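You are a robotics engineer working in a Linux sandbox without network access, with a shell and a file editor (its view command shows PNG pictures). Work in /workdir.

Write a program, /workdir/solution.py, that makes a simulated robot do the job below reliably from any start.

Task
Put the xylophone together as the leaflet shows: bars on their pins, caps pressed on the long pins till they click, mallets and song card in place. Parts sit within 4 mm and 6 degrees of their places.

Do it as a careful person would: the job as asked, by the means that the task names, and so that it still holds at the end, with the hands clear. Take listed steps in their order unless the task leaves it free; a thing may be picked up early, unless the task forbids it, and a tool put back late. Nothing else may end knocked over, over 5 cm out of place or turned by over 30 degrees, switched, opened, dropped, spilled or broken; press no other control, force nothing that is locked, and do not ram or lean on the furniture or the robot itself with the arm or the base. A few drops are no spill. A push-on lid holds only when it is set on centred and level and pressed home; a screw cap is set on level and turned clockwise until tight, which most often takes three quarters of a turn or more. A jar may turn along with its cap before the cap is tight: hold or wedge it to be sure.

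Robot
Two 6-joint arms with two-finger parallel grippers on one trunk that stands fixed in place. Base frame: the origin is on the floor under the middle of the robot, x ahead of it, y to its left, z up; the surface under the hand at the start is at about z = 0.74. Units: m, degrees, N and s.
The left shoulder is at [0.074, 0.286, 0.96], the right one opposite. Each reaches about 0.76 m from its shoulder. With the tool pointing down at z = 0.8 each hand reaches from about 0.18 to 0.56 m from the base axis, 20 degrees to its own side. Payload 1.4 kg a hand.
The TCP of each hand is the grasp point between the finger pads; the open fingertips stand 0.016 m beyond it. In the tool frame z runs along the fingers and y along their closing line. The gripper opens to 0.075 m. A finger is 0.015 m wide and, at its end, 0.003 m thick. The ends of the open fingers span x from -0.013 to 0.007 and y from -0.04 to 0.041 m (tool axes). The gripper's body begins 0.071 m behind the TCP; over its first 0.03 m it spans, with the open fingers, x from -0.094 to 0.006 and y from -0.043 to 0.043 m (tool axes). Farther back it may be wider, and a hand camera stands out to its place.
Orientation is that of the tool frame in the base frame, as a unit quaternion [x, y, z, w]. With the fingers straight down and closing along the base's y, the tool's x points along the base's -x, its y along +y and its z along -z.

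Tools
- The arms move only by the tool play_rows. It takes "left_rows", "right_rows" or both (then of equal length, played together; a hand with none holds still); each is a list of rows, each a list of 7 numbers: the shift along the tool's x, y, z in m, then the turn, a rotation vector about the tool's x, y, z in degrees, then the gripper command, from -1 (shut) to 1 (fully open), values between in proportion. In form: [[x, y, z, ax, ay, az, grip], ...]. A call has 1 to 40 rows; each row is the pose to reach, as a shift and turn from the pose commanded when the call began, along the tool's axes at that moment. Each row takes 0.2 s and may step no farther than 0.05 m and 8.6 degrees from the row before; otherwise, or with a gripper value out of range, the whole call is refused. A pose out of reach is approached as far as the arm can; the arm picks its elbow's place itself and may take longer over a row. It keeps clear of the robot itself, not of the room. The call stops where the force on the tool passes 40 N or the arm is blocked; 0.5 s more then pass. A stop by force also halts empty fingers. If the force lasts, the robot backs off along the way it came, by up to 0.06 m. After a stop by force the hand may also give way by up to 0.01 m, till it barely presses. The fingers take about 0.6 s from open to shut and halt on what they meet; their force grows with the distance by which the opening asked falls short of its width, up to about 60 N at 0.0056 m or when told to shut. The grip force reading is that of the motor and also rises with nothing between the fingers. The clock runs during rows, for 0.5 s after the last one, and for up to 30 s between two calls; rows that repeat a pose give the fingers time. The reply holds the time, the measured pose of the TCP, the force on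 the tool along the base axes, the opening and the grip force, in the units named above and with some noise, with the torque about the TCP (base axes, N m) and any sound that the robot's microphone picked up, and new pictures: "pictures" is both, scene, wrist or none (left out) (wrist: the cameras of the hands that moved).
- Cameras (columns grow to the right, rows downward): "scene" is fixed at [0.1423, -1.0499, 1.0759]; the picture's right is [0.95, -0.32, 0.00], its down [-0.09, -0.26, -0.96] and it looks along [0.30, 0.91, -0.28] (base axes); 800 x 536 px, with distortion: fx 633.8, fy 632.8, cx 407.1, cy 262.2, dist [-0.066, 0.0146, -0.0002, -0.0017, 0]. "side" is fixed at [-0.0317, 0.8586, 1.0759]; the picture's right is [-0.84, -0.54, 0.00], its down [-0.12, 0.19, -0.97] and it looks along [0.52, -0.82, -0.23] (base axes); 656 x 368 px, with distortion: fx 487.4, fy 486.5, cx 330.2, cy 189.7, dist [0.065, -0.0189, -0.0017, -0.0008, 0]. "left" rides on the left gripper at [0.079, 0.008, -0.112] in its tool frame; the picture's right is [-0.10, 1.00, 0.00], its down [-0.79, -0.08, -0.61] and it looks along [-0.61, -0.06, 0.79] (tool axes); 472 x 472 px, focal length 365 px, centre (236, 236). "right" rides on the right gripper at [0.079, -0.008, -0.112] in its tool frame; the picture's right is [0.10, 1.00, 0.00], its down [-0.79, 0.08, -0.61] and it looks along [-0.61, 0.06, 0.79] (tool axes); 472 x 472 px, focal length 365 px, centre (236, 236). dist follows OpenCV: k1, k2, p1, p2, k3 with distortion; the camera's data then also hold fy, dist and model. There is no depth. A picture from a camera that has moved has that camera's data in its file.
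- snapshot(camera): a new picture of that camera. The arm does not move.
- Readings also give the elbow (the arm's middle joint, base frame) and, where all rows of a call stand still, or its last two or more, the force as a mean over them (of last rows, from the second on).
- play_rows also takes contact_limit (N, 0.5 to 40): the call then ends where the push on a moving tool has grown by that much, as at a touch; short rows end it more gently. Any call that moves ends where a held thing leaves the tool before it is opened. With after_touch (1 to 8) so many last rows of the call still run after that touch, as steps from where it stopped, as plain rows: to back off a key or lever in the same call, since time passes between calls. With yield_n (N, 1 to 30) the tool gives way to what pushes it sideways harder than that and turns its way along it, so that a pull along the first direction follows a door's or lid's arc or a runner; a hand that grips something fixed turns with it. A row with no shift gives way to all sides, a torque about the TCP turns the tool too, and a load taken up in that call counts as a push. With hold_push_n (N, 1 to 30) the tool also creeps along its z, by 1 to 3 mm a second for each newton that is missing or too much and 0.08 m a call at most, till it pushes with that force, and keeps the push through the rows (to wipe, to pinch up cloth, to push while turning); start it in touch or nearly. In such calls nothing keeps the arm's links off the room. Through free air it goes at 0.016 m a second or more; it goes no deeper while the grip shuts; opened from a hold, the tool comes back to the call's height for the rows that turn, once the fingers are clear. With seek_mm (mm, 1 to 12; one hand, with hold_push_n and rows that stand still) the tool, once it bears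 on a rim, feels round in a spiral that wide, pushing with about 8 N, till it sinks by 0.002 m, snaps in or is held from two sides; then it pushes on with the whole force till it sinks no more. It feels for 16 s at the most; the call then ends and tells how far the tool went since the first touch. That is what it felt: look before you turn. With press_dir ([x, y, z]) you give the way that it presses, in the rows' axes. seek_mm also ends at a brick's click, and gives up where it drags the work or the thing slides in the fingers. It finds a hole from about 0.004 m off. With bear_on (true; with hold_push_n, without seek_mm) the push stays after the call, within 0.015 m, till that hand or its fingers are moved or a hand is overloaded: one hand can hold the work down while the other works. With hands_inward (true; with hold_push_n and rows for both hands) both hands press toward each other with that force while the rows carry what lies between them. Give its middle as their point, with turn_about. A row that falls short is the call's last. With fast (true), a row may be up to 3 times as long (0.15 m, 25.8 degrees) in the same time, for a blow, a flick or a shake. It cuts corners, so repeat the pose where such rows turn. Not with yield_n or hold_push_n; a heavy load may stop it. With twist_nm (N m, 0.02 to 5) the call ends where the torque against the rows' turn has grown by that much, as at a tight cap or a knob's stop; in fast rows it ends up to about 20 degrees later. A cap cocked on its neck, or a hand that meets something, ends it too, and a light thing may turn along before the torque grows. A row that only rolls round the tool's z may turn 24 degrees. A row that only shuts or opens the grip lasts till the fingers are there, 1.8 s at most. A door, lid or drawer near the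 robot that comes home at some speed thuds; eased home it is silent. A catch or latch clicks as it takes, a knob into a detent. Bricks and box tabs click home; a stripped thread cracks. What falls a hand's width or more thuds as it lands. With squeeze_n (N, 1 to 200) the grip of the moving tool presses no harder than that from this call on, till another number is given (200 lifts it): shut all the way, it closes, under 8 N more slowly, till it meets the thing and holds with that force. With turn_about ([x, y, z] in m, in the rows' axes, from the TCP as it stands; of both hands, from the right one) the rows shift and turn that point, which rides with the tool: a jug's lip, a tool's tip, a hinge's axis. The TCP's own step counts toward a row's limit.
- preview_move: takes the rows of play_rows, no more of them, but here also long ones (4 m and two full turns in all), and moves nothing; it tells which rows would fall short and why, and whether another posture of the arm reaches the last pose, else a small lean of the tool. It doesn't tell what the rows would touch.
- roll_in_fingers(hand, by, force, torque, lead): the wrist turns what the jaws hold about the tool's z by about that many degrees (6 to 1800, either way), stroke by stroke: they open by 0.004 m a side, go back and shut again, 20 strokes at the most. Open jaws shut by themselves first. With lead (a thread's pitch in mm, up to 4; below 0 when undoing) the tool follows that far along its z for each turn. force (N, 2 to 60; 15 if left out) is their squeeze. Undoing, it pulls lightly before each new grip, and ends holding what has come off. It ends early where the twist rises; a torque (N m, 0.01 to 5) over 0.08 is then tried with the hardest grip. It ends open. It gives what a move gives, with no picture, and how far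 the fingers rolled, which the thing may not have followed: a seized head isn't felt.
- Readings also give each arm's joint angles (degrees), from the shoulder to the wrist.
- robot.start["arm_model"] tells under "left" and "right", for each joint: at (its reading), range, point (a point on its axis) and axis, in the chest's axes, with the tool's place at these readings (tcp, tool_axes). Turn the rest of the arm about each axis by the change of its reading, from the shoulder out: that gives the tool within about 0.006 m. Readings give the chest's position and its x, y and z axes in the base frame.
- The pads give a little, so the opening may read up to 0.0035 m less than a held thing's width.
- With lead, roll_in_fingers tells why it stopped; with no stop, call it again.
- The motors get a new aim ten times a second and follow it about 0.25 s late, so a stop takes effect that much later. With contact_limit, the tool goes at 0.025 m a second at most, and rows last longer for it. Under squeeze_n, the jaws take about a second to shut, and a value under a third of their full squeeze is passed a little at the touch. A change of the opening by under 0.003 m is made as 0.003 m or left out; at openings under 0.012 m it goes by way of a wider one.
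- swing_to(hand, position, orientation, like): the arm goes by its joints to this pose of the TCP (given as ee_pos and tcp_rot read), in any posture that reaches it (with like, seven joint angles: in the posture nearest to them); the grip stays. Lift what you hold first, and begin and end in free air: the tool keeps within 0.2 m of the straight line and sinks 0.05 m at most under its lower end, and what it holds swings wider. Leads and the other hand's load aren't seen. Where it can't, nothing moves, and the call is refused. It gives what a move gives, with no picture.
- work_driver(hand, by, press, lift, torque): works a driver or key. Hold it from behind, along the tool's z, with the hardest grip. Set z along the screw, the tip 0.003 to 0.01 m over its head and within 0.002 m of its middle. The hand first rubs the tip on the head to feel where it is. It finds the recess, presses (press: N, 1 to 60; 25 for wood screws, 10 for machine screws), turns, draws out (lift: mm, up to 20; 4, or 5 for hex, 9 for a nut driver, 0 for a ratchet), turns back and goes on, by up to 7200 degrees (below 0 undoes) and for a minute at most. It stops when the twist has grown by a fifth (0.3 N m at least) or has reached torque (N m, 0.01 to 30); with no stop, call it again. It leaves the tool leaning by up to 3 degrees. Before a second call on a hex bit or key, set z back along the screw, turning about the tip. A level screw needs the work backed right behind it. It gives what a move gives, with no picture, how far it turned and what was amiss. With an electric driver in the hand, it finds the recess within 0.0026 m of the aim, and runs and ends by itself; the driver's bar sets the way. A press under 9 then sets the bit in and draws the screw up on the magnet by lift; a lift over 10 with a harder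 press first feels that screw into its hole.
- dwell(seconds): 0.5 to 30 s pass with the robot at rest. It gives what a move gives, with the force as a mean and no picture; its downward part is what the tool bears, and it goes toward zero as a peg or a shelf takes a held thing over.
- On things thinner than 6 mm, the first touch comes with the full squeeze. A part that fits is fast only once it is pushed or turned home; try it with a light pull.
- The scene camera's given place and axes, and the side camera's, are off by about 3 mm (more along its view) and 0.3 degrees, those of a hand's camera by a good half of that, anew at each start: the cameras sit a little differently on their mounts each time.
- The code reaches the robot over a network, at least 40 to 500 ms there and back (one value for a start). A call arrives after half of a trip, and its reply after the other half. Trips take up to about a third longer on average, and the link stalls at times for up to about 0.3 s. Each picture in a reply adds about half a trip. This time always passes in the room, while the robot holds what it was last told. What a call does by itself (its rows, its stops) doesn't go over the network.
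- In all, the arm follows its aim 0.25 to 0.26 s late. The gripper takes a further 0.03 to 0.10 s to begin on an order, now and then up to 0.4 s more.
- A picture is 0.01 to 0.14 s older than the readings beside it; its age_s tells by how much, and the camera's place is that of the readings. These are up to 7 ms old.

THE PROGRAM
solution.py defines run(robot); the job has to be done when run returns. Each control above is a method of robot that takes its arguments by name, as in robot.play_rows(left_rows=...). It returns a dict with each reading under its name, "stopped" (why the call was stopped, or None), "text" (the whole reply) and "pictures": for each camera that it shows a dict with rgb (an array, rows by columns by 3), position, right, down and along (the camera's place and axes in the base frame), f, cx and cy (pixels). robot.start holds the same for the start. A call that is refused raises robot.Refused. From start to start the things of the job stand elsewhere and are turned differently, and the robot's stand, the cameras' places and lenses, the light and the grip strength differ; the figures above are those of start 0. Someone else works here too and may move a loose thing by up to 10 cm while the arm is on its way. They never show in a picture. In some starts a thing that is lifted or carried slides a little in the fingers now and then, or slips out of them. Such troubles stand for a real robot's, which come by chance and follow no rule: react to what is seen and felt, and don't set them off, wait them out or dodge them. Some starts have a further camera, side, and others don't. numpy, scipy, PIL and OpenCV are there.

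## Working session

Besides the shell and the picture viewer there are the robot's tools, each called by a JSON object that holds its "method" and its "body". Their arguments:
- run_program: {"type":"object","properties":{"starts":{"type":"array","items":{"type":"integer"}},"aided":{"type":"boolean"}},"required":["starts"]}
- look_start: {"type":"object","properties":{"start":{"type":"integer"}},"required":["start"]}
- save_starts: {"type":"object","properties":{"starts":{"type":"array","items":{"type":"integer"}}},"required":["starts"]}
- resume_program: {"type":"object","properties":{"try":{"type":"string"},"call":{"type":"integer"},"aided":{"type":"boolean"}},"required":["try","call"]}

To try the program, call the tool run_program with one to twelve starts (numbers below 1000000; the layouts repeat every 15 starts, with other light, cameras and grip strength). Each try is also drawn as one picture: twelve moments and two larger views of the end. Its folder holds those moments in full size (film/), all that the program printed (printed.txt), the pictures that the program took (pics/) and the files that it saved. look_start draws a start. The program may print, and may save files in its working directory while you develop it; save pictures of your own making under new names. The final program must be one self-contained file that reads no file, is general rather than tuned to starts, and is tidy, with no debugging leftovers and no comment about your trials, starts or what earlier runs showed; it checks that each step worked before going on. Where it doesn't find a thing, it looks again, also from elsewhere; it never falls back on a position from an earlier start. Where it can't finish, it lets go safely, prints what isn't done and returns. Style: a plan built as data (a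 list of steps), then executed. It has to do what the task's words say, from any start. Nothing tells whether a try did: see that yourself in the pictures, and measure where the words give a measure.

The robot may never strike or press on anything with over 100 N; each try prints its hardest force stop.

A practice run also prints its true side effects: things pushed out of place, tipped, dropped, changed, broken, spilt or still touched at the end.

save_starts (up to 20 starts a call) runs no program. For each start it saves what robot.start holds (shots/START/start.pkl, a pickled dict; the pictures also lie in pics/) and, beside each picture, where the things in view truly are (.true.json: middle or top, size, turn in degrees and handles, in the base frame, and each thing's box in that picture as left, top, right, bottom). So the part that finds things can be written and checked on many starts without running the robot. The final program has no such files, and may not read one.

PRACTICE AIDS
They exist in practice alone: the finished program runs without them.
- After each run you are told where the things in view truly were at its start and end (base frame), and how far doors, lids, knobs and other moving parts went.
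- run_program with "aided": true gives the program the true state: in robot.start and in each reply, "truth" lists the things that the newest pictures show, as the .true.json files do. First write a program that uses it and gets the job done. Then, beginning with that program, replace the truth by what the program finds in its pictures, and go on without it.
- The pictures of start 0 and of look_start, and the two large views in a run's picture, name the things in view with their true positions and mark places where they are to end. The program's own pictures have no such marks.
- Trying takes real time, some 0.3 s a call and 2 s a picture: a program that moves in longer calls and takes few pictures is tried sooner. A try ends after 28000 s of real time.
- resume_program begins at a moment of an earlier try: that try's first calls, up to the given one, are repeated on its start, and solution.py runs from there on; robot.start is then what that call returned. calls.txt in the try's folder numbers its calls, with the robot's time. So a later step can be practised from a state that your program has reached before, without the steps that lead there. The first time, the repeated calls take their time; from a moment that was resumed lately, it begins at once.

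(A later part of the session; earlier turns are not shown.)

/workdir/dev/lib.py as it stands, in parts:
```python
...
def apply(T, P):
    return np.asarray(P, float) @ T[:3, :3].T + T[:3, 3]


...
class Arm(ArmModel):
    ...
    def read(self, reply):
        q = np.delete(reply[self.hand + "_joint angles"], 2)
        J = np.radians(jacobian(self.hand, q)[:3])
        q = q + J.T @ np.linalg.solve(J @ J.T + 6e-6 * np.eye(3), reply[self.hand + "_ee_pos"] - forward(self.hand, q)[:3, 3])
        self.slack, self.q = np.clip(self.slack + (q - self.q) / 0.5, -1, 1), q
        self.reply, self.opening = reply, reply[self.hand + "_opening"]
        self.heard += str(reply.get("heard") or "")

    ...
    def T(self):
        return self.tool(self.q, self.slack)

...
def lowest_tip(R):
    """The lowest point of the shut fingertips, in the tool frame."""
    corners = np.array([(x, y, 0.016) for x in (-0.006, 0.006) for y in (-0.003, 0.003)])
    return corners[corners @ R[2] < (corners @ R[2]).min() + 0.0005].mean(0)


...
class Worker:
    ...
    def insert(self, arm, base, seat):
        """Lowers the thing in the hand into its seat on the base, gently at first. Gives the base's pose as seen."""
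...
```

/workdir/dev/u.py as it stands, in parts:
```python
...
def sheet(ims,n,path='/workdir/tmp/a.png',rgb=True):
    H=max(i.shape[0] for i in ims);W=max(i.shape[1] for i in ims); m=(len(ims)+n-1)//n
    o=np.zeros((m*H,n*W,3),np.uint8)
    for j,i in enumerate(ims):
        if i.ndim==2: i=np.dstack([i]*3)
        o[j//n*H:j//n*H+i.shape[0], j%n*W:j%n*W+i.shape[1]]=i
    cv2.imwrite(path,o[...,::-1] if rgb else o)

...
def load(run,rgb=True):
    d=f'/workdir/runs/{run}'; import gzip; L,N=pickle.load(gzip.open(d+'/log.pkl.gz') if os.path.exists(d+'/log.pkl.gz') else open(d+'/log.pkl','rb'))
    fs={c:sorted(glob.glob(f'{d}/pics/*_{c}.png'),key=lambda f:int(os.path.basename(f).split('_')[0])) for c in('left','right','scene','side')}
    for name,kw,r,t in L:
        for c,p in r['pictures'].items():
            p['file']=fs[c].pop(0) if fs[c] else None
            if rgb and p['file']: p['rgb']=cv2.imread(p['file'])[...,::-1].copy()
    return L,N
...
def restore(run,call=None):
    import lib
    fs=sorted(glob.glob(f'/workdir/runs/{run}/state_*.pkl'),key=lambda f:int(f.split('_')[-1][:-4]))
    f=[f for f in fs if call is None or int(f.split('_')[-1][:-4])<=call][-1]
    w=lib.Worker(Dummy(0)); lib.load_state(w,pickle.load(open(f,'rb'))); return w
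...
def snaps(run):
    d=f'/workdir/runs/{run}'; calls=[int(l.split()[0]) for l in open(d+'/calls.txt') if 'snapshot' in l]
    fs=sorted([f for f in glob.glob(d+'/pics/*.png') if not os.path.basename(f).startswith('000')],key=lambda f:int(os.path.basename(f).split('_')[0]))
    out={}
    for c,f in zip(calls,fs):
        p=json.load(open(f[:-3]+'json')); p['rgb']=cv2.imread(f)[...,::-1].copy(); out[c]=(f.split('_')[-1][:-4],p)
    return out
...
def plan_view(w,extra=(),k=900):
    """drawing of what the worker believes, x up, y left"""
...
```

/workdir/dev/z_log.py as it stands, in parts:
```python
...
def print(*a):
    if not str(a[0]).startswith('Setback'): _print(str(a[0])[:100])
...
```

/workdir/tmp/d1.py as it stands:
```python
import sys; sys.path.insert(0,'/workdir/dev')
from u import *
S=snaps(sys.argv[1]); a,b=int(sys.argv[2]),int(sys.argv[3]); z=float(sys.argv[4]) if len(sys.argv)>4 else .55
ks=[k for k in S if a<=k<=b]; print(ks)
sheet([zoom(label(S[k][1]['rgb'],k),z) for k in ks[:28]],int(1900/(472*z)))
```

```bash
cd /workdir; grep -A4 STROKE runs/012_start52/notes.txt | grep "down\|end\|sight" | cut -c1-140 | head -30; grep -A4 STROKE runs/012_start54/notes.txt | grep "down\|end" | cut -c1-140;  cat > tmp/h9.py <<'E'
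import sys; sys.path.insert(0,'/workdir/dev')
from u import *; import lib
for run,rng in (('012_start52',list(range(286,301))+list(range(411,417))+list(range(447,459))),('012_start54',range(281,294))):
  L,N=load(run,False); w=restore(run,rng[0]); a=w.arms[0]
  for i in rng:
    n,k,r,t=L[i]
    if 'left_ee_pos' in r:
        a.read(r); T=a.T; print(i,len(k.get('left_rows',[])),lib.apply(T,lib.lowest_tip(T[:3,:3])),a.q.round(1),r['left_ft_force'],'tilt',round(np.degrees(np.arccos(-T[2,2]))))
E
python tmp/h9.py; python tmp/d1.py 012_start52 284 300 .8
```

```text
288 sight teal bar 106/1.00(38/39) [-2.8  3.3  0.   0.   0.1 -0.6]
291 down [ 0.7  0.8  0.6 -0.2  0.  -0.2] [-0.0004  0.0007 -0.0009]
299 end [-0.0046 -0.0061 -0.0108]
308 sight teal bar 106/1.00(34/39) [-0.8  0.1  0.3  0.   0.1 -0.1]
311 down [ 1.  -1.3  0.4  0.1  0.2  0. ] [ 0.0004 -0.0012 -0.001 ]
319 end [-0.0054 -0.0051 -0.011 ]
329 sight teal bar 106/1.00(35/39) [-0.3  0.8  0.1  0.   0.1 -0.2]
332 down [ 0.4 -1.3  0.6  0.3  0.   0. ] [ 0.0008 -0.001  -0.0007]
340 end [-0.0053 -0.0051 -0.0107]
349 sight teal bar 106/1.00(34/39) [-1.2  0.8  0.2  0.   0.1 -0.2]
352 down [ 0.6 -1.2  0.3  0.3  0.3 -0.1] [ 0.0005 -0.0012 -0.0006]
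360 end [-0.0048 -0.0055 -0.0107]
370 sight teal bar 106/1.00(37/39) [-0.8  0.6  0.3  0.   0.1 -0.2]
373 down [-0.2 -0.3  1.4 -0.1 -0.2  0. ] [ 0.0011  0.0004 -0.0008]
381 end [-0.0055 -0.0042 -0.0108]
390 sight teal bar 106/1.00(36/39) [-0.9  0.2  0.4  0.   0.1 -0.1]
393 down [-0.3 -0.8  1.2  0.2  0.1 -0.1] [ 0.0014 -0.0001 -0.0005]
401 end [-0.0059 -0.0037 -0.011 ]
410 sight teal bar 106/1.00(37/39) [-0.7 -0.2  0.3  0.   0.1 -0.2]
413 down [ 0.1 -0.8 -0.4  0.2  0.6  0.2] [ 0.0001 -0.0009  0.0001]
426 sight teal bar 106/1.00(34/38) [ 0.7  0.6 -0.2 -0.   0.   0.1]
429 down [ 1.  -1.  -0.4  0.3  0.3  0. ] [-0.0011 -0.0008 -0.0007]
437 end [-0.0059 -0.0054 -0.011 ]
446 sight teal bar 106/1.00(32/39) [-0.2 -0.  -0.2  0.   0.1 -0.1]
449 down [ 0.8 -1.  -0.  -0.1  0.3  0.2] [-0.     -0.0011 -0.0005]
457 end [-0.0026 -0.0013 -0.0006]
284 down [-0.3  3.7  0.  -0.1  0.  -0.1] [-0.0019  0.0009 -0.003 ]
292 end [-0.0059 -0.0011 -0.0133]
305 down [-0.1  2.5  0.4 -0.1  0.  -0.1] [-0.001   0.0006 -0.0023]
313 end [-0.0056 -0.0016 -0.0121]
326 down [-0.6  2.1  1.3 -0.3  0.1 -0.1] [-0.0001  0.0014 -0.0021]
334 end [-0.0065 -0.0017 -0.0122]
347 down [-0.8  1.9  0.8 -0.  -0.1 -0. ] [-0.0005  0.0013 -0.0017]
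355 end [-0.0054 -0.0014 -0.0119]
368 down [-1.   1.8  0.4 -0.4  0.1 -0.1] [-0.0007  0.0014 -0.0014]
376 end [-0.0055 -0.0015 -0.0119]
389 down [ 0.3  1.7  1.  -0.1  0.  -0.1] [-0.0003  0.0011 -0.0016]
397 end [-0.0069 -0.0007 -0.0122]
410 down [-1.5  1.6  1.1 -0.1  0.  -0.1] [-0.0004  0.0019 -0.0015]
418 end [-0.0019  0.0005 -0.0019]
820 down [ 2.4 -4.3 -0.3  0.9  0.3 -0.1] [-0.0024  0.     -0.0042]
828 end [-0.0056  0.0024 -0.0048]
286 0 [0.2703 0.4507 0.968 ] [-34.9   6.3  96.6  75.8  90.1  -3.9] [1.8, 0.2, -0.2] tilt 1
287 16 [0.5882 0.6524 0.7923] [-34.4  58.3  68.4   3.2  87.7  -2. ] [-8.6, -5.4, 1.7] tilt 49
289 4 [0.5937 0.649  0.7702] [-33.8  61.2  68.5  -0.1  87.7  -1.1] [-0.3, 0.6, 2.3] tilt 49
290 6 [0.5956 0.6501 0.7569] [-33.8  63.   68.6  -2.6  87.7  -1.1] [0.0, 1.3, 2.8] tilt 50
291 6 [0.5947 0.6497 0.7501] [-33.8  63.7  69.   -3.6  87.8  -1.1] [0.8, 0.9, 6.0] tilt 50
292 3 [0.5748 0.6397 0.7395] [-34.1  61.4  73.9  -3.2  87.8  -1.8] [4.5, 1.8, 4.5] tilt 47
293 4 [0.5705 0.6376 0.7399] [-34.5  60.   77.5  -6.3  87.1  -1.8] [7.9, 4.4, 0.8] tilt 48
294 4 [0.5617 0.6339 0.7398] [-34.9  58.1  81.6  -8.7  86.7  -2.1] [8.2, 2.7, 0.8] tilt 48
295 4 [0.5521 0.6312 0.7399] [-35.2  56.4  85.2 -10.5  86.5  -2.5] [7.8, 3.1, 0.1] tilt 48
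296 4 [0.5425 0.6284 0.7399] [-35.7  54.7  88.7 -12.4  85.9  -2.6] [7.5, 2.5, -0.1] tilt 48
297 4 [0.5322 0.6256 0.7399] [-36.1  53.   92.4 -14.3  85.9  -3.1] [7.9, 2.9, 0.2] tilt 48
298 4 [0.5229 0.6228 0.7401] [-36.5  51.5  95.5 -15.9  85.4  -3.2] [6.7, 3.1, -0.2] tilt 48
299 4 [0.5138 0.6199 0.74  ] [-36.9  50.1  98.5 -17.4  85.2  -3.5] [7.3, 2.4, 0.2] tilt 48
300 7 [0.515  0.6191 0.7894] [-36.7  43.1  97.9  -9.9  85.   -3.4] [0.0, -1.2, -2.7] tilt 48
411 5 [0.5948 0.6534 0.7724] [-34.2  61.6  67.4   0.3  87.2  -1.8] [1.5, -0.5, 1.8] tilt 50
412 7 [0.5945 0.6537 0.7548] [-34.3  63.7  67.6  -2.   87.2  -1.9] [0.0, -0.1, 1.9] tilt 50
413 6 [0.593  0.6528 0.751 ] [-34.3  64.   67.7  -1.9  87.2  -1.9] [0.9, 0.1, 4.6] tilt 49
414 3 [0.5785 0.6517 0.75  ] [-35.3  61.5  72.   -2.9  87.3  -1.9] [5.7, 4.5, 3.9] tilt 48
415 3 [0.5666 0.6427 0.7405] [-35.2  60.4  75.5  -3.3  87.3  -2.1] [-2.7, -1.3, 1.2] tilt 46
416 6 [0.5666 0.6423 0.7869] [-35.1  54.8  74.4   3.5  87.3  -2.1] [-1.7, -0.3, -2.8] tilt 46
447 5 [0.5818 0.6482 0.7705] [-34.3  63.1  60.1  13.3  87.8  -2.1] [0.8, 0.4, 1.8] tilt 43
448 7 [0.5834 0.6494 0.7565] [-34.4  64.6  61.   10.2  87.8  -2. ] [1.1, 0.9, 1.8] tilt 43
449 6 [0.5812 0.6481 0.7503] [-34.4  65.   61.4   9.9  87.9  -2. ] [0.1, 1.0, 7.8] tilt 43
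450 3 [0.5694 0.6444 0.7501] [-34.9  62.3  66.3   8.3  87.7  -2.2] [7.3, 4.3, 3.4] tilt 42
451 3 [0.5599 0.6401 0.7501] [-35.2  60.   70.6   6.5  87.5  -2.5] [8.0, 3.8, 3.0] tilt 42
452 3 [0.5498 0.6378 0.75  ] [-35.7  57.9  75.1   4.1  87.2  -2.6] [5.7, 3.8, 2.6] tilt 42
453 3 [0.5409 0.6352 0.7499] [-36.   55.9  79.3   1.7  87.   -3.2] [7.0, 3.2, 3.0] tilt 42
454 3 [0.5315 0.6328 0.75  ] [-36.5  54.2  82.5   0.4  86.5  -3.3] [6.4, 2.9, 2.0] tilt 42
455 3 [0.5212 0.6295 0.7501] [-36.8  52.1  86.9  -2.1  86.5  -3.4] [6.5, 3.2, 3.2] tilt 42
456 3 [0.5116 0.6272 0.7501] [-37.3  50.5  90.1  -3.6  85.9  -4. ] [6.2, 3.3, 3.2] tilt 42
457 3 [0.5031 0.6237 0.7501] [-37.6  49.   93.3  -5.3  85.8  -4.3] [5.3, 3.2, 3.2] tilt 42
458 7 [0.5035 0.6229 0.7983] [-37.4  42.7  92.2   1.8  85.7  -4.3] [0.0, -0.9, -3.3] tilt 43
282 3 [0.7484 0.5319 0.7599] [-22.   79.8  50.8 -12.7  92.4  69.9] [-10.8, -3.3, 2.6] tilt 63
283 4 [0.7513 0.5328 0.7521] [-22.   82.   49.2 -14.3  92.4  69.9] [-10.6, -3.8, 4.4] tilt 64
284 5 [0.7528 0.5336 0.7491] [-22.   83.   48.5 -15.4  92.5  70. ] [-9.6, -3.1, 9.3] tilt 65
285 3 [0.7384 0.5271 0.7384] [-21.9  80.   55.5 -17.3  92.4  69.9] [6.9, 3.6, 0.9] tilt 63
286 4 [0.7298 0.5237 0.7386] [-21.9  77.5  61.  -20.4  92.5  69.9] [8.7, 4.6, 0.2] tilt 63
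287 4 [0.7201 0.5198 0.7386] [-21.9  75.1  66.3 -23.2  92.5  69.6] [8.0, 3.9, -1.0] tilt 63
288 4 [0.7118 0.5164 0.7387] [-21.9  73.2  70.5 -25.4  92.5  69.9] [7.8, 3.7, -0.5] tilt 63
289 4 [0.7034 0.5131 0.7386] [-21.9  71.5  74.5 -27.7  92.6  69.7] [7.7, 3.4, -0.4] tilt 63
290 4 [0.6922 0.5086 0.7385] [-21.9  69.4  79.5 -30.6  92.7  69.9] [7.1, 5.2, 0.0] tilt 63
291 4 [0.6836 0.5053 0.7383] [-21.9  67.9  83.2 -32.9  92.7  69.7] [6.1, 2.8, 0.1] tilt 63
292 4 [0.6742 0.5012 0.7383] [-21.8  66.4  87.  -35.2  92.7  69.7] [7.0, 3.2, 0.2] tilt 63
293 7 [0.6772 0.5032 0.793 ] [-21.9  58.2  89.3 -30.1  92.8  69.7] [5.8, 2.9, -3.3] tilt 64
[284, 288]
```

```bash
cd /workdir; grep -n "missing\|GRASP cap\|SETB\|found\|FOUND\|PUT cap\|STROKE" runs/012_start51/notes.txt | cut -d: -f2- | cut -c1-130 | head -50; cat > tmp/h8.py <<'E'
import sys; sys.path.insert(0,'/workdir/dev')
from u import *; import lib
w=restore('012_start51',100)
for c in w.scene.caps: print(c.name,c.T is not None and c.T[:3,3],c.lost)
S=snaps('012_start51'); ks=[k for k in S if 909<k<=960]; print(ks)
sheet([plan_view(w,k=650)[:472,:944]]+[np.hstack([S[k][1]['rgb'] for k in ks[i:i+2]]) for i in (0,2,4)],2)
E
python tmp/h8.py
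```

```text
85 missing []
85 GRASP cap 3 left [0.3735 0.2523 0.7397] tilt 10 cost 0.0 to [0.365 0.475 0.74 ]
100 PUT cap 3 [-3.2  1.  -0.3  0.4  0.8 -0.2]
122 found frame [0.4329 0.2201 0.7398] -94 [637]
260 STROKE blue bar right hook [ 0.6642 -0.1901  0.7401] 115 -> [ 0.6473 -0.2041  0.7401] 145
276 found blue bar [ 0.6377 -0.2005  0.7401] 129 [216, 108]
373 GRASP cap 8 left [0.3348 0.6411 0.7398] tilt 10 cost 0.2 to [0.5014 0.3548 0.789 ]
405 GRASP cap 3 left [0.362  0.4734 0.74  ] tilt 10 cost 0.3 to [0.4945 0.3159 0.789 ]
440 GRASP cap 7 left [0.2867 0.4445 0.7398] tilt 10 cost 0.3 to [0.4902 0.2757 0.789 ]
474 GRASP cap 5 left [0.2803 0.3517 0.7401] tilt 10 cost 0.3 to [0.4854 0.2356 0.789 ]
505 GRASP cap 1 left [ 0.5044 -0.0094  0.74  ] tilt 20 cost 0.5 to [0.4804 0.1962 0.789 ]
534 GRASP cap 6 left [ 0.514  -0.0829  0.7404] tilt 30 cost 1.4 to [0.4748 0.1546 0.789 ]
574 GRASP cap 4 right [ 0.5509 -0.3849  0.74  ] tilt 30 cost 1.7 to [0.4699 0.1162 0.789 ]
588 SETBACK press a cap on the purple bar's long pin the frame is not where it was
600 found frame [0.4331 0.2199 0.7398] -94 [191]
605 PUT cap 4 [-5.3 -3.4 -1.5 -0.8  1.3  0. ]
608 GRASP cap 2 right [ 0.4477 -0.2185  0.74  ] tilt 30 cost 2.1 to [0.4706 0.1167 0.7888]
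620 SETBACK press a cap on the purple bar's long pin the frame is not where it was
632 found frame [0.4332 0.2196 0.7399] -94 [185]
637 PUT cap 2 [-6.8 -0.8 -1.7  0.   1.6 -0.2]
640 GRASP cap 2 right [ 0.3582 -0.374   0.74  ] tilt 30 cost 2.2 to [0.4707 0.1164 0.7889]
652 SETBACK press a cap on the purple bar's long pin the frame is not where it was
783 NOT FOUND cap 4 False []
787 PUT cap 2 [15.9  4.5 12.1  1.1 -3.7 -0.3]
790 GRASP cap 2 right [ 0.3294 -0.408   0.74  ] tilt 30 cost 2.3 to [0.4707 0.1167 0.7887]
810 SETBACK press a cap on the purple bar's long pin the cap 2 has slid too far in the fingers
816 PUT cap 2 [ 6.1  1.5 18.5 -0.  -1.4  0.1]
819 GRASP cap 2 left [0.5945 0.0794 0.74  ] tilt 30 cost 1.6 to [0.4707 0.1167 0.7887]
909 found by sweep cap 4 [0.6793 0.078  0.7403] [107]
909 GRASP cap 4 left [0.6793 0.078  0.7403] tilt 45 cost 4.2 to [ 0.39  -0.025  0.74 ]
925 PUT cap 4 [-5.   1.1 -0.7  0.1  1.2 -0. ]
928 GRASP cap 4 left [ 0.3872 -0.0207  0.74  ] tilt 10 cost 0.2 to [0.4658 0.0771 0.789 ]
930 SETBACK press a cap on the pink bar's long pin the cap 4 is not where it was
939 found cap 4 [ 0.3863 -0.0197  0.7402] 0 [69]
939 GRASP cap 4 left [ 0.3863 -0.0197  0.7402] tilt 10 cost 0.3 to [0.4658 0.0771 0.789 ]
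942 SETBACK press a cap on the pink bar's long pin the cap 4 is not where it was
950 found cap 4 [ 0.3862 -0.0194  0.7403] 0 [68]
950 GRASP cap 4 left [ 0.3862 -0.0194  0.7403] tilt 20 cost 0.4 to [0.4658 0.0771 0.789 ]
953 SETBACK press a cap on the pink bar's long pin the cap 4 is not where it was
1011 GRASP cap 4 left [ 0.3872 -0.0196  0.7401] tilt 20 cost 0.5 to [0.4657 0.0768 0.7887]
1013 SETBACK press a cap on the pink bar's long pin the cap 4 is not where it was
1021 found cap 4 [ 0.3864 -0.0198  0.7402] 0 [69]
1021 GRASP cap 4 left [ 0.3864 -0.0198  0.7402] tilt 20 cost 0.6 to [0.4657 0.0768 0.7887]
1024 SETBACK press a cap on the pink bar's long pin the cap 4 is not where it was
1032 found cap 4 [0.3297 0.0103 0.74  ] 0 [66]
1032 GRASP cap 4 left [0.3297 0.0103 0.74  ] tilt 10 cost 0.7 to [0.4657 0.0768 0.7887]
1035 SETBACK press a cap on the pink bar's long pin the cap 4 is not where it was
1093 GRASP cap 4 left [0.33   0.0099 0.7399] tilt 10 cost 0.8 to [0.4658 0.0769 0.7886]
1095 SETBACK press a cap on the pink bar's long pin the cap 4 is not where it was
1102 found cap 4 [0.3308 0.0097 0.74  ] 0 [72]
cap 1 [ 0.5044 -0.0094  0.74  ] False
cap 2 [ 0.4477 -0.2185  0.74  ] False
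cap 3 [0.3735 0.2523 0.7397] False
cap 4 [ 0.5509 -0.3849  0.74  ] False
cap 5 [0.2803 0.3517 0.7401] False
cap 6 [ 0.514  -0.0829  0.7404] False
cap 7 [0.2867 0.4445 0.7398] False
cap 8 [0.3348 0.6411 0.7398] False
[912, 920, 923, 930, 934, 937, 939, 942, 946, 948, 950, 953, 957, 959]
```

View /workdir/tmp/a.png

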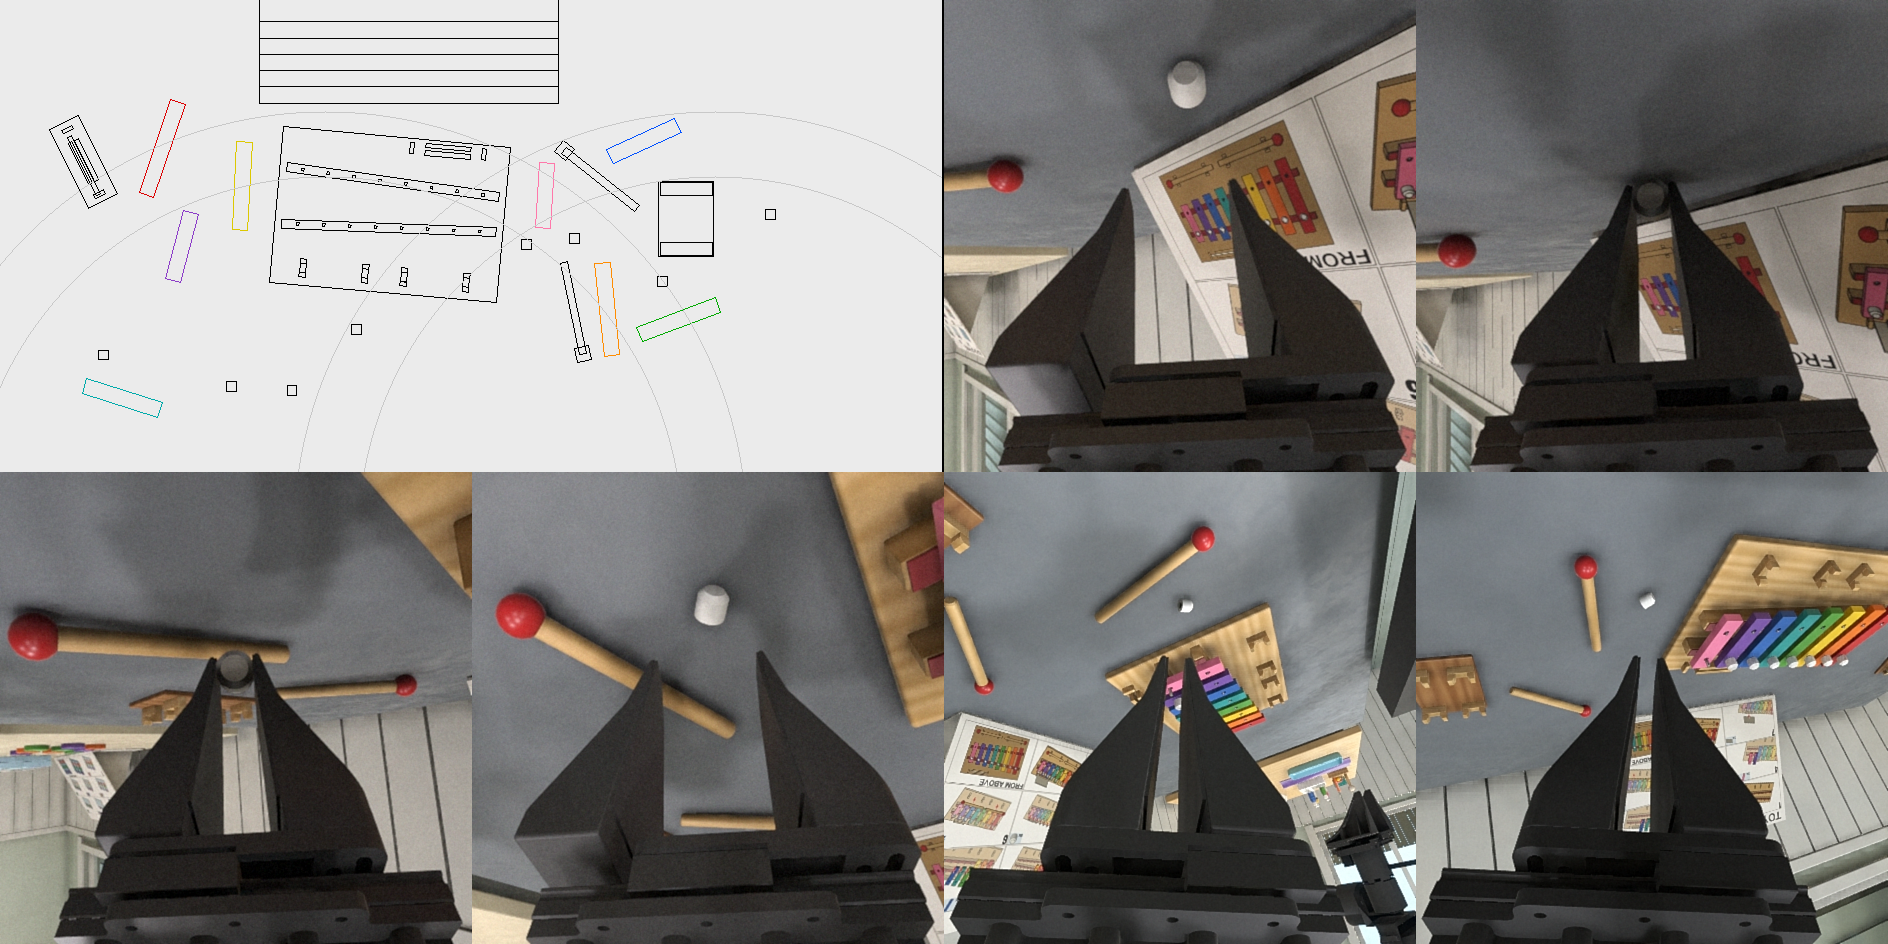

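```bash
cd /workdir; wc -l dev/*.py; cat dev/a_base.py dev/b_things.py
```

```text
   175 dev/a_base.py
   208 dev/b_things.py
   456 dev/c_vision.py
   187 dev/d_scene.py
   156 dev/e_arm.py
    41 dev/exp1.py
    46 dev/exp2.py
    39 dev/exp3.py
    42 dev/exp4.py
    29 dev/exp5.py
    15 dev/exp6.py
    22 dev/exp7.py
    25 dev/exp8.py
    27 dev/expc.py
   406 dev/f_plan.py
   103 dev/fit0.py
   421 dev/g_skills.py
    35 dev/h_run.py
    53 dev/kin.py
  2070 dev/lib.py
   152 dev/u.py
    26 dev/y_note.py
    32 dev/z_log.py
  4766 total
"""Puts the toy xylophone together: bars, caps, mallets and song card, in the leaflet's order."""
import re
from contextlib import suppress
from functools import lru_cache

import cv2
import numpy as np
from scipy.spatial.transform import Rotation as Rot

# ----------------------------------------------------------------------------- geometry

UP = np.array([0.0, 0.0, 1.0])
TABLE = 0.74


def rx(deg):
    c, s = np.cos(np.radians(deg)), np.sin(np.radians(deg))
    return np.array([[1, 0, 0], [0, c, -s], [0, s, c]])


def ry(deg):
    c, s = np.cos(np.radians(deg)), np.sin(np.radians(deg))
    return np.array([[c, 0, s], [0, 1, 0], [-s, 0, c]])


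def rz(deg):
    c, s = np.cos(np.radians(deg)), np.sin(np.radians(deg))
    return np.array([[c, -s, 0], [s, c, 0], [0, 0, 1]])


def pose(R=np.eye(3), p=(0, 0, 0)):
    T = np.eye(4)
    T[:3, :3], T[:3, 3] = R, p
    return T


def flat(x, y, yaw=0.0, z=TABLE):
    return pose(rz(yaw), (x, y, z))


def inv(T):
    return pose(T[:3, :3].T, -T[:3, :3].T @ T[:3, 3])


def apply(T, P):
    return np.asarray(P, float) @ T[:3, :3].T + T[:3, 3]


def shifted(T, d):
    return pose(T[:3, :3], T[:3, 3] + d)


def step6(x):
    """The pose for a shift (m) and a rotation vector (rad)."""
    return pose(cv2.Rodrigues(np.array(x[3:], float))[0], x[:3])


def rotvec(R):
    return Rot.from_matrix(R).as_rotvec()


def vector6(T):
    return np.r_[T[:3, 3], rotvec(T[:3, :3])]


def skew(v):
    return np.array([[0, -v[2], v[1]], [v[2], 0, -v[0]], [-v[1], v[0], 0]])


def adjoint(T):
    A = np.zeros((6, 6))
    A[:3, :3] = A[3:, 3:] = T[:3, :3]
    A[:3, 3:] = skew(T[:3, 3]) @ T[:3, :3]
    return A


def yaw_of(T):
    return np.degrees(np.arctan2(T[1, 0], T[0, 0]))


def levelled(T):
    return flat(*T[:2, 3], yaw_of(T))


def wrap(deg, period=360.0):
    return (deg + period / 2) % period - period / 2


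def norm(v):
    return np.linalg.norm(v, axis=-1)


def unit(v):
    return v / (np.linalg.norm(v, axis=-1, keepdims=True) + 1e-12)


def tool_rot(heading, tilt, lean=0.0):
    """Fingers down, the camera behind them; tilt leans the fingers toward the heading."""
    return rz(heading) @ ry(-tilt) @ rx(lean) @ np.diag([-1.0, 1.0, -1.0])


# ----------------------------------------------------------------------------- the arms' kinematics

SIDE = {"left": 1.0, "right": -1.0}
PAN_AXIS = {hand: np.array([0.06, 0.3 * s, 0.96]) for hand, s in SIDE.items()}
L_SHOULDER, L_UPPER, L_FORE, L_RISE, L_WRIST, L_HAND, L_OFF = 0.02, 0.264, 0.245, 0.06, 0.074, 0.1664, 0.044
LIMITS = np.array([[-148, 173], [-88, 118], [2, 175], [-88, 88], [2, 178], [-118, 118]], float)
STIFFNESS = np.array([80.0, 80.0, 80.0, 10.0, 10.0, 10.0])
TOOL_AXES = np.array([[0, 0, 1.0], [0, 1, 0], [-1, 0, 0]])
MOUNT = {"left": pose(Rot.from_quat([-0.2173, -0.2395, 0.701, 0.6357]).as_matrix(), (0.079, 0.0076, -0.1124)),
         "right": pose(Rot.from_quat([-0.2395, -0.2173, 0.6357, 0.701]).as_matrix(), (0.079, -0.0076, -0.1124))}


def chain(hand, q):
    """The tool's pose, and a point on each joint's axis with that axis."""
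    s, p = SIDE[hand], PAN_AXIS[hand]
    R = rz(-s * q[0])
    points, axes = [p], [-s * UP]
    for link, angle in (((L_SHOULDER, 0, 0), q[1]), ((0, 0, L_UPPER), q[2] - 90), ((L_FORE, 0, L_RISE), q[3])):
        p = p + R @ link
        points.append(p)
        axes.append(R[:, 1])
        R = R @ ry(angle)
    p = p + L_WRIST * R[:, 0]
    axes.append(s * R[:, 2])
    R = R @ rz(s * (q[4] - 90))
    axes.append(-s * R[:, 0])
    R = R @ rx(-s * q[5])
    return pose(R @ TOOL_AXES, p + R @ (L_HAND, 0, -L_OFF)), np.array(points + [p, p]), np.array(axes)


def forward(hand, q):
    return chain(hand, q)[0]


def inverse(hand, T):
    """Joint angles for a tool pose or a stack of them; NaN where it is out of reach."""
    s, R = SIDE[hand], T[..., :3, :3]
    w = T[..., :3, 3] - L_OFF * R[..., 0] - L_HAND * R[..., 2] - PAN_AXIS[hand]
    pan = np.arctan2(w[..., 1], w[..., 0])
    out = np.cos(pan)[..., None] * R[..., 0, :] + np.sin(pan)[..., None] * R[..., 1, :]
    across = np.cos(pan)[..., None] * R[..., 1, :] - np.sin(pan)[..., None] * R[..., 0, :]
    pitch = np.arctan2(-R[..., 2, 2], out[..., 2])
    yaw = np.arcsin(np.clip(across[..., 2], -1, 1))
    normal = np.sin(pitch)[..., None] * out + np.cos(pitch)[..., None] * R[..., 2, :]
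    roll = np.arctan2(normal[..., 1], -normal[..., 0])
    r = np.hypot(w[..., 0], w[..., 1]) - L_SHOULDER - L_WRIST * np.cos(pitch)
    h = w[..., 2] + L_WRIST * np.sin(pitch)
    fore = np.hypot(L_FORE, L_RISE)
    c = (r * r + h * h - L_UPPER ** 2 - fore ** 2) / (2 * L_UPPER * fore)
    bend = np.arccos(np.where(np.abs(c) <= 1, c, np.nan))
    shoulder = np.arctan2(r, h) - np.arctan2(fore * np.sin(bend), L_UPPER + fore * np.cos(bend))
    elbow = bend + np.arctan2(L_RISE, L_FORE)
    return np.degrees(np.stack([-s * pan, shoulder, elbow, pitch - shoulder - elbow + np.pi / 2,
                                s * yaw + np.pi / 2, -s * roll], -1))


def margin(q):
    """Degrees to the nearest joint limit."""
    return np.nan_to_num(np.minimum(q - LIMITS[:, 0], LIMITS[:, 1] - q).min(-1), nan=-999.0)


def jacobian(hand, q):
    T, points, axes = chain(hand, q)
    return np.r_[np.cross(axes, T[:3, 3] - points).T, axes.T]


def gravity_torque(hand, q):
    T, p, axes = chain(hand, q)
    masses = np.array([0, 1.5, 1.0, 0.45, 0.4, 0.7])
    centres = np.array([p[0], (p[1] + p[2]) / 2, (p[2] + p[3]) / 2, (p[3] + p[4]) / 2, p[4],
                        apply(T, (-0.035, 0, -0.1))])
    moments = np.cumsum((masses[:, None] * centres)[::-1], 0)[::-1] - np.cumsum(masses[::-1])[::-1, None] * p
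    return -9.81 * (moments[:, 1] * axes[:, 0] - moments[:, 0] * axes[:, 1])


# ----------------------------------------------------------------------------- the things and their shapes

COLOURS = ["red", "orange", "yellow", "green", "teal", "blue", "purple", "pink"]
BAR_WIDTH, BAR_HEIGHT, HOLE_RADIUS = 0.024, 0.011, 0.0034
CAP_RADIUS, CAP_CROWN, CAP_SHOULDER, CAP_HEIGHT = 0.0075, 0.0052, 0.0108, 0.014
BALL_RADIUS, HANDLE_RADIUS, HANDLE_END, MALLET_BALANCE = 0.0107, 0.006, -0.1433, -0.055
CARD_HALF = np.array([0.05, 0.002, 0.035])
BOARD_TOP, FELT_TOP, SHORT_PIN_TOP, LONG_PIN_TOP, CAP_SEAT = 0.0138, 0.0357, 0.049, 0.058, 0.049
BARS_V, CRADLES_U, CRADLES_V, CRADLE_FLOOR = 0.015, (-0.126, -0.03, 0.03, 0.126), -0.0937, 0.0238
SLOT, BALL_U = np.array([0.0805, 0.1053, BOARD_TOP]), 0.1525


def bar_length(i):
    return 0.150 - 0.007 * i


def pin_place(i, long):
    """Where pin i stands on the frame. The frame's x runs from the red bar to the pink one."""
    return np.array([-0.14 + 0.04 * i, BARS_V + (0.28 if long else -0.28) * bar_length(i),
                     LONG_PIN_TOP if long else SHORT_PIN_TOP])


class Box:
    def __init__(self, centre, half, yaw=0.0):
        self.T, self.half = pose(rz(yaw), centre), np.array(half, float)
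        self.corners = apply(self.T, self.half * [(x, y, z) for x in (-1, 1) for y in (-1, 1) for z in (-1, 1)])

    def distance(self, points):
        """Signed distance of points, which are given in the axes of the box's thing."""
        d = np.abs((points - self.T[:3, 3]) @ self.T[:3, :3]) - self.half
        return norm(np.maximum(d, 0)) + np.minimum(d.max(-1), 0)


def box_edges(box, spacing=0.003):
    """Points on a box's edges, each with the edge's run and the normals of the two faces that meet there."""
    rows, R = [], box.T[:3, :3].T
    for a in range(3):
        n = int(2 * box.half[a] / spacing + 0.5)
        for t in (np.arange(n) * 2 + 1) / max(n, 1) - 1:
            rows += [(box.T[:3, 3] + t * box.half[a] * R[a] + b * box.half[a - 1] + c * box.half[a - 2], R[a], b, c)
                     for b in (-R[a - 1], R[a - 1]) for c in (-R[a - 2], R[a - 2])]
    return rows


def round_edges(profile, centre=(0, 0, 0), count=24, sides=()):
    """The same for an upright turned shape. The profile runs over its faces, as radius and height.

    sides are further points of the profile, on upright faces, that show where these turn away from the eye.
    """
    profile, rows = np.array([(r, 0, z) for r, z in profile]), []
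    normals = np.cross((0, 1, 0), unit(np.diff(profile, axis=0)))
    for angle in np.arange(count) * 360 / count:
        R, before, after = rz(angle), rz(angle - 180 / count), rz(angle + 180 / count)
        rows += [(centre + R @ p, R[:, 1], R @ b, R @ c) for p, b, c in zip(profile[1:], normals, normals[1:])]
        rows += [(centre + R @ (r, 0, z), UP, before[:, 0], after[:, 0]) for r, z in sides]
    return rows


class Outline:
    """Called with an eye, it gives the points that show as edges, their run and their outward way.

    With creases these include the edges between two faces that the eye sees.
    """

    def __init__(self, material, rows, creases=False):
        self.material, self.rows, self.creases = material, np.array(rows).transpose(1, 0, 2), creases

    def __call__(self, eye):
        point, run, b, c = self.rows
        low, high = np.sort([(unit(eye - point) * normal).sum(1) for normal in (b, c)], 0)
        on = (low < 0) & (high > 0) | self.creases & (low > 0.12)
        return point[on], run[on], (b + c)[on]


class BallOutline:
    def __init__(self, material, radius):
        self.material, self.radius = material, radius

    def __call__(self, eye):
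        a = unit(np.cross(eye, (0.6, 0.8, 0.01)))
        b = np.cross(unit(eye), a)
        turn = np.linspace(0, 2 * np.pi, 24, endpoint=False)[:, None]
        out = np.cos(turn) * a + np.sin(turn) * b
        return self.radius * out, np.cross(unit(eye), out), out


class RodOutline:
    """Both sides and the far end of a rod along x."""

    def __init__(self, material, radius, start, end):
        self.material, self.radius, self.end = material, radius, end
        self.axis = np.outer(np.linspace(start, end + 0.004, 28), (1, 0, 0))

    def __call__(self, eye):
        x = np.array([1.0, 0, 0])
        side = unit(np.cross(eye, x))
        rim = np.cross(x, side) * np.sign(eye[0] - self.end) * self.radius + self.end * x
        n = len(self.axis)
        return (np.r_[self.axis + self.radius * side, self.axis - self.radius * side,
                      rim + np.outer((-0.001, 0, 0.001), side)],
                np.array([x] * 2 * n + [side] * 3), np.array([side] * n + [-side] * n + [-x] * 3))


def ring(radius, z, n=24):
    turn = np.linspace(0, 2 * np.pi, n, endpoint=False)
    return np.c_[radius * np.cos(turn), radius * np.sin(turn), np.full(n, z)]


class Thing:
    """Something on the table, at the pose T, which boxes bound. seat is its pose on the frame once it is there.

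    A camera finds it by its outlines, which go by colour, and from near by its details, which go by contrast.
    Where colour fails, its edges go by contrast alone. While it is lost, T is where it last was.
    """

    def __init__(self, name, kind, boxes, outlines=(), details=(), edges=(), index=0):
        self.name, self.kind, self.index, self.boxes = name, kind, index, boxes
        self.outlines, self.details, self.edges = list(outlines), list(details), list(edges)
        self.T, self.seat, self.lost = None, None, True

    @property
    def loose(self):
        return self.kind in ("bar", "cap", "mallet") and self.seat is None

    def lose(self):
        self.lost, self.seat = True, None


def make_bar(i):
    box = Box((0, 0, BAR_HEIGHT / 2), (bar_length(i) / 2, BAR_WIDTH / 2, BAR_HEIGHT / 2))
    holes = [row for x in (-0.28, 0.28) for row in round_edges(
        [(0.01, BAR_HEIGHT), (HOLE_RADIUS, BAR_HEIGHT), (HOLE_RADIUS, 0)], (x * bar_length(i), 0, 0), 20)]
    return Thing(COLOURS[i] + " bar", "bar", [box], [Outline(COLOURS[i], box_edges(box))],
                 [Outline(None, holes, True)], [Outline(None, box_edges(box))], i)


def make_cap(i):
    box = Box((0, 0, CAP_HEIGHT / 2), (CAP_RADIUS, CAP_RADIUS, CAP_HEIGHT / 2))
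    profile = [(0, 0), (CAP_RADIUS, 0), (CAP_RADIUS, CAP_SHOULDER), (CAP_CROWN, CAP_HEIGHT), (0, CAP_HEIGHT)]
    sides = [(CAP_RADIUS, z) for z in np.linspace(0.002, CAP_SHOULDER - 0.001, 4)]
    bright = round_edges([(0, CAP_SHOULDER - 0.001), (CAP_RADIUS, CAP_SHOULDER), (0, CAP_SHOULDER + 0.001)])
    return Thing(f"cap {i + 1}", "cap", [box], [Outline("white", bright)], (),
                 [Outline(None, round_edges(profile, count=36, sides=sides)), Outline(None, round_edges(profile[1:], count=24), True)], i)


def make_mallet(i):
    boxes = [Box((0, 0, 0), [BALL_RADIUS] * 3),
             Box((HANDLE_END / 2, 0, 0), (-HANDLE_END / 2, HANDLE_RADIUS, HANDLE_RADIUS))]
    outlines, edges = ([BallOutline(ball, BALL_RADIUS), RodOutline(handle, HANDLE_RADIUS, -0.022, HANDLE_END)]
                       for ball, handle in (("red", "wood"), (None, None)))
    return Thing(f"mallet {i + 1}", "mallet", boxes, outlines, (), edges, i)


def make_card():
    box = Box((0, 0, CARD_HALF[2]), CARD_HALF)
    ends = [row for row in box_edges(box, 0.0008) if abs(row[1][1]) > 0.5]
    return Thing("song card", "card", [box], [Outline("white", box_edges(box))], [Outline(None, ends, True)],
                 [Outline(None, box_edges(box))])


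def slot_boxes(x, y, z):
    return [Box((x, y + s * 0.0057, z + 0.0068), (0.035, 0.0032, 0.0068)) for s in (-1, 1)] + \
           [Box((x + s * 0.0554, y, z + 0.0046), (0.0028, 0.0087, 0.0046)) for s in (-1, 1)]


def make_frame():
    board = Box((0, 0, 0.0082), (0.175, 0.12, 0.0056))
    rails = [Box((0, BARS_V + s * 0.0353, 0.0247), (0.165, 0.007, 0.011), -s * 2.81) for s in (-1, 1)]
    felts = [Box(rail.T[:3, 3] + 0.0103 * UP, (0.165, 0.007, 0.0007), yaw_of(rail.T)) for rail in rails]
    blocks = slot_boxes(*SLOT) + [Box((u, CRADLES_V + s * 0.0105, 0.0234), (0.005, 0.0035, 0.0096))
                                  for u in CRADLES_U for s in (-1, 1)]
    floors = [Box((u, CRADLES_V, 0.0185), (0.005, 0.007, 0.0048)) for u in CRADLES_U]
    tips = [pin_place(i, long) for i in range(8) for long in (False, True)]
    pins = [Box(tip * (1, 1, 0.5), (0.002, 0.002, tip[2] / 2)) for tip in tips]
    pin_edges = [row for tip in tips for row in round_edges([(0.0024, -0.0024), (0.0012, 0), (0, 0)], tip, 12,
                                                            [(0.0024, z) for z in np.linspace(-0.0025, -0.01, 6)])]
    outlines = [Outline("warm", box_edges(board, 0.006)), Outline("felt", [r for f in felts for r in box_edges(f, 0.004)])]
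    details = [Outline(None, pin_edges), Outline(None, [row for box in blocks for row in box_edges(box, 0.004)], True)]
    return Thing("frame", "frame", [board, *rails, *blocks, *floors, *pins], outlines, details)


def make_stand():
    base = Box((0, 0, 0.003), (0.0675, 0.025, 0.003))
    return Thing("card stand", "fixture", [base] + slot_boxes(0, 0, 0.006), [Outline("warm", box_edges(base))])


def make_rack():
    base = Box((0, 0, 0.003), (0.0575, 0.0425, 0.003))
    posts = [Box((x, 0, 0.013), (0.01, 0.04, 0.013)) for x in (-0.046, 0.046)]
    return Thing("mallet rack", "fixture", [base] + posts, [Outline("warm", box_edges(base))])


def make_leaflet():
    """It leans back from its foot, along its x."""
    return Thing("leaflet", "fixture", [Box((0.09 + 0.025 * k, 0, 0.045 * k + 0.0225), (0.1, 0.23, 0.0225)) for k in range(6)])


def seat_of(thing, place=None):
    """Where a thing belongs, in the frame's axes. place is the number of a cap's pin or a mallet's cradles."""
    place = thing.index if place is None else place
    if thing.kind == "bar":
        return flat(pin_place(place, True)[0], BARS_V, 90, FELT_TOP)
    if thing.kind == "cap":
        return flat(*pin_place(place, True)[:2], 0, CAP_SEAT)
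    if thing.kind == "mallet":
        return flat(0, CRADLES_V, 180 * place, CRADLE_FLOOR + HANDLE_RADIUS) @ pose(p=(BALL_U, 0, 0))
    return pose(p=SLOT)
```

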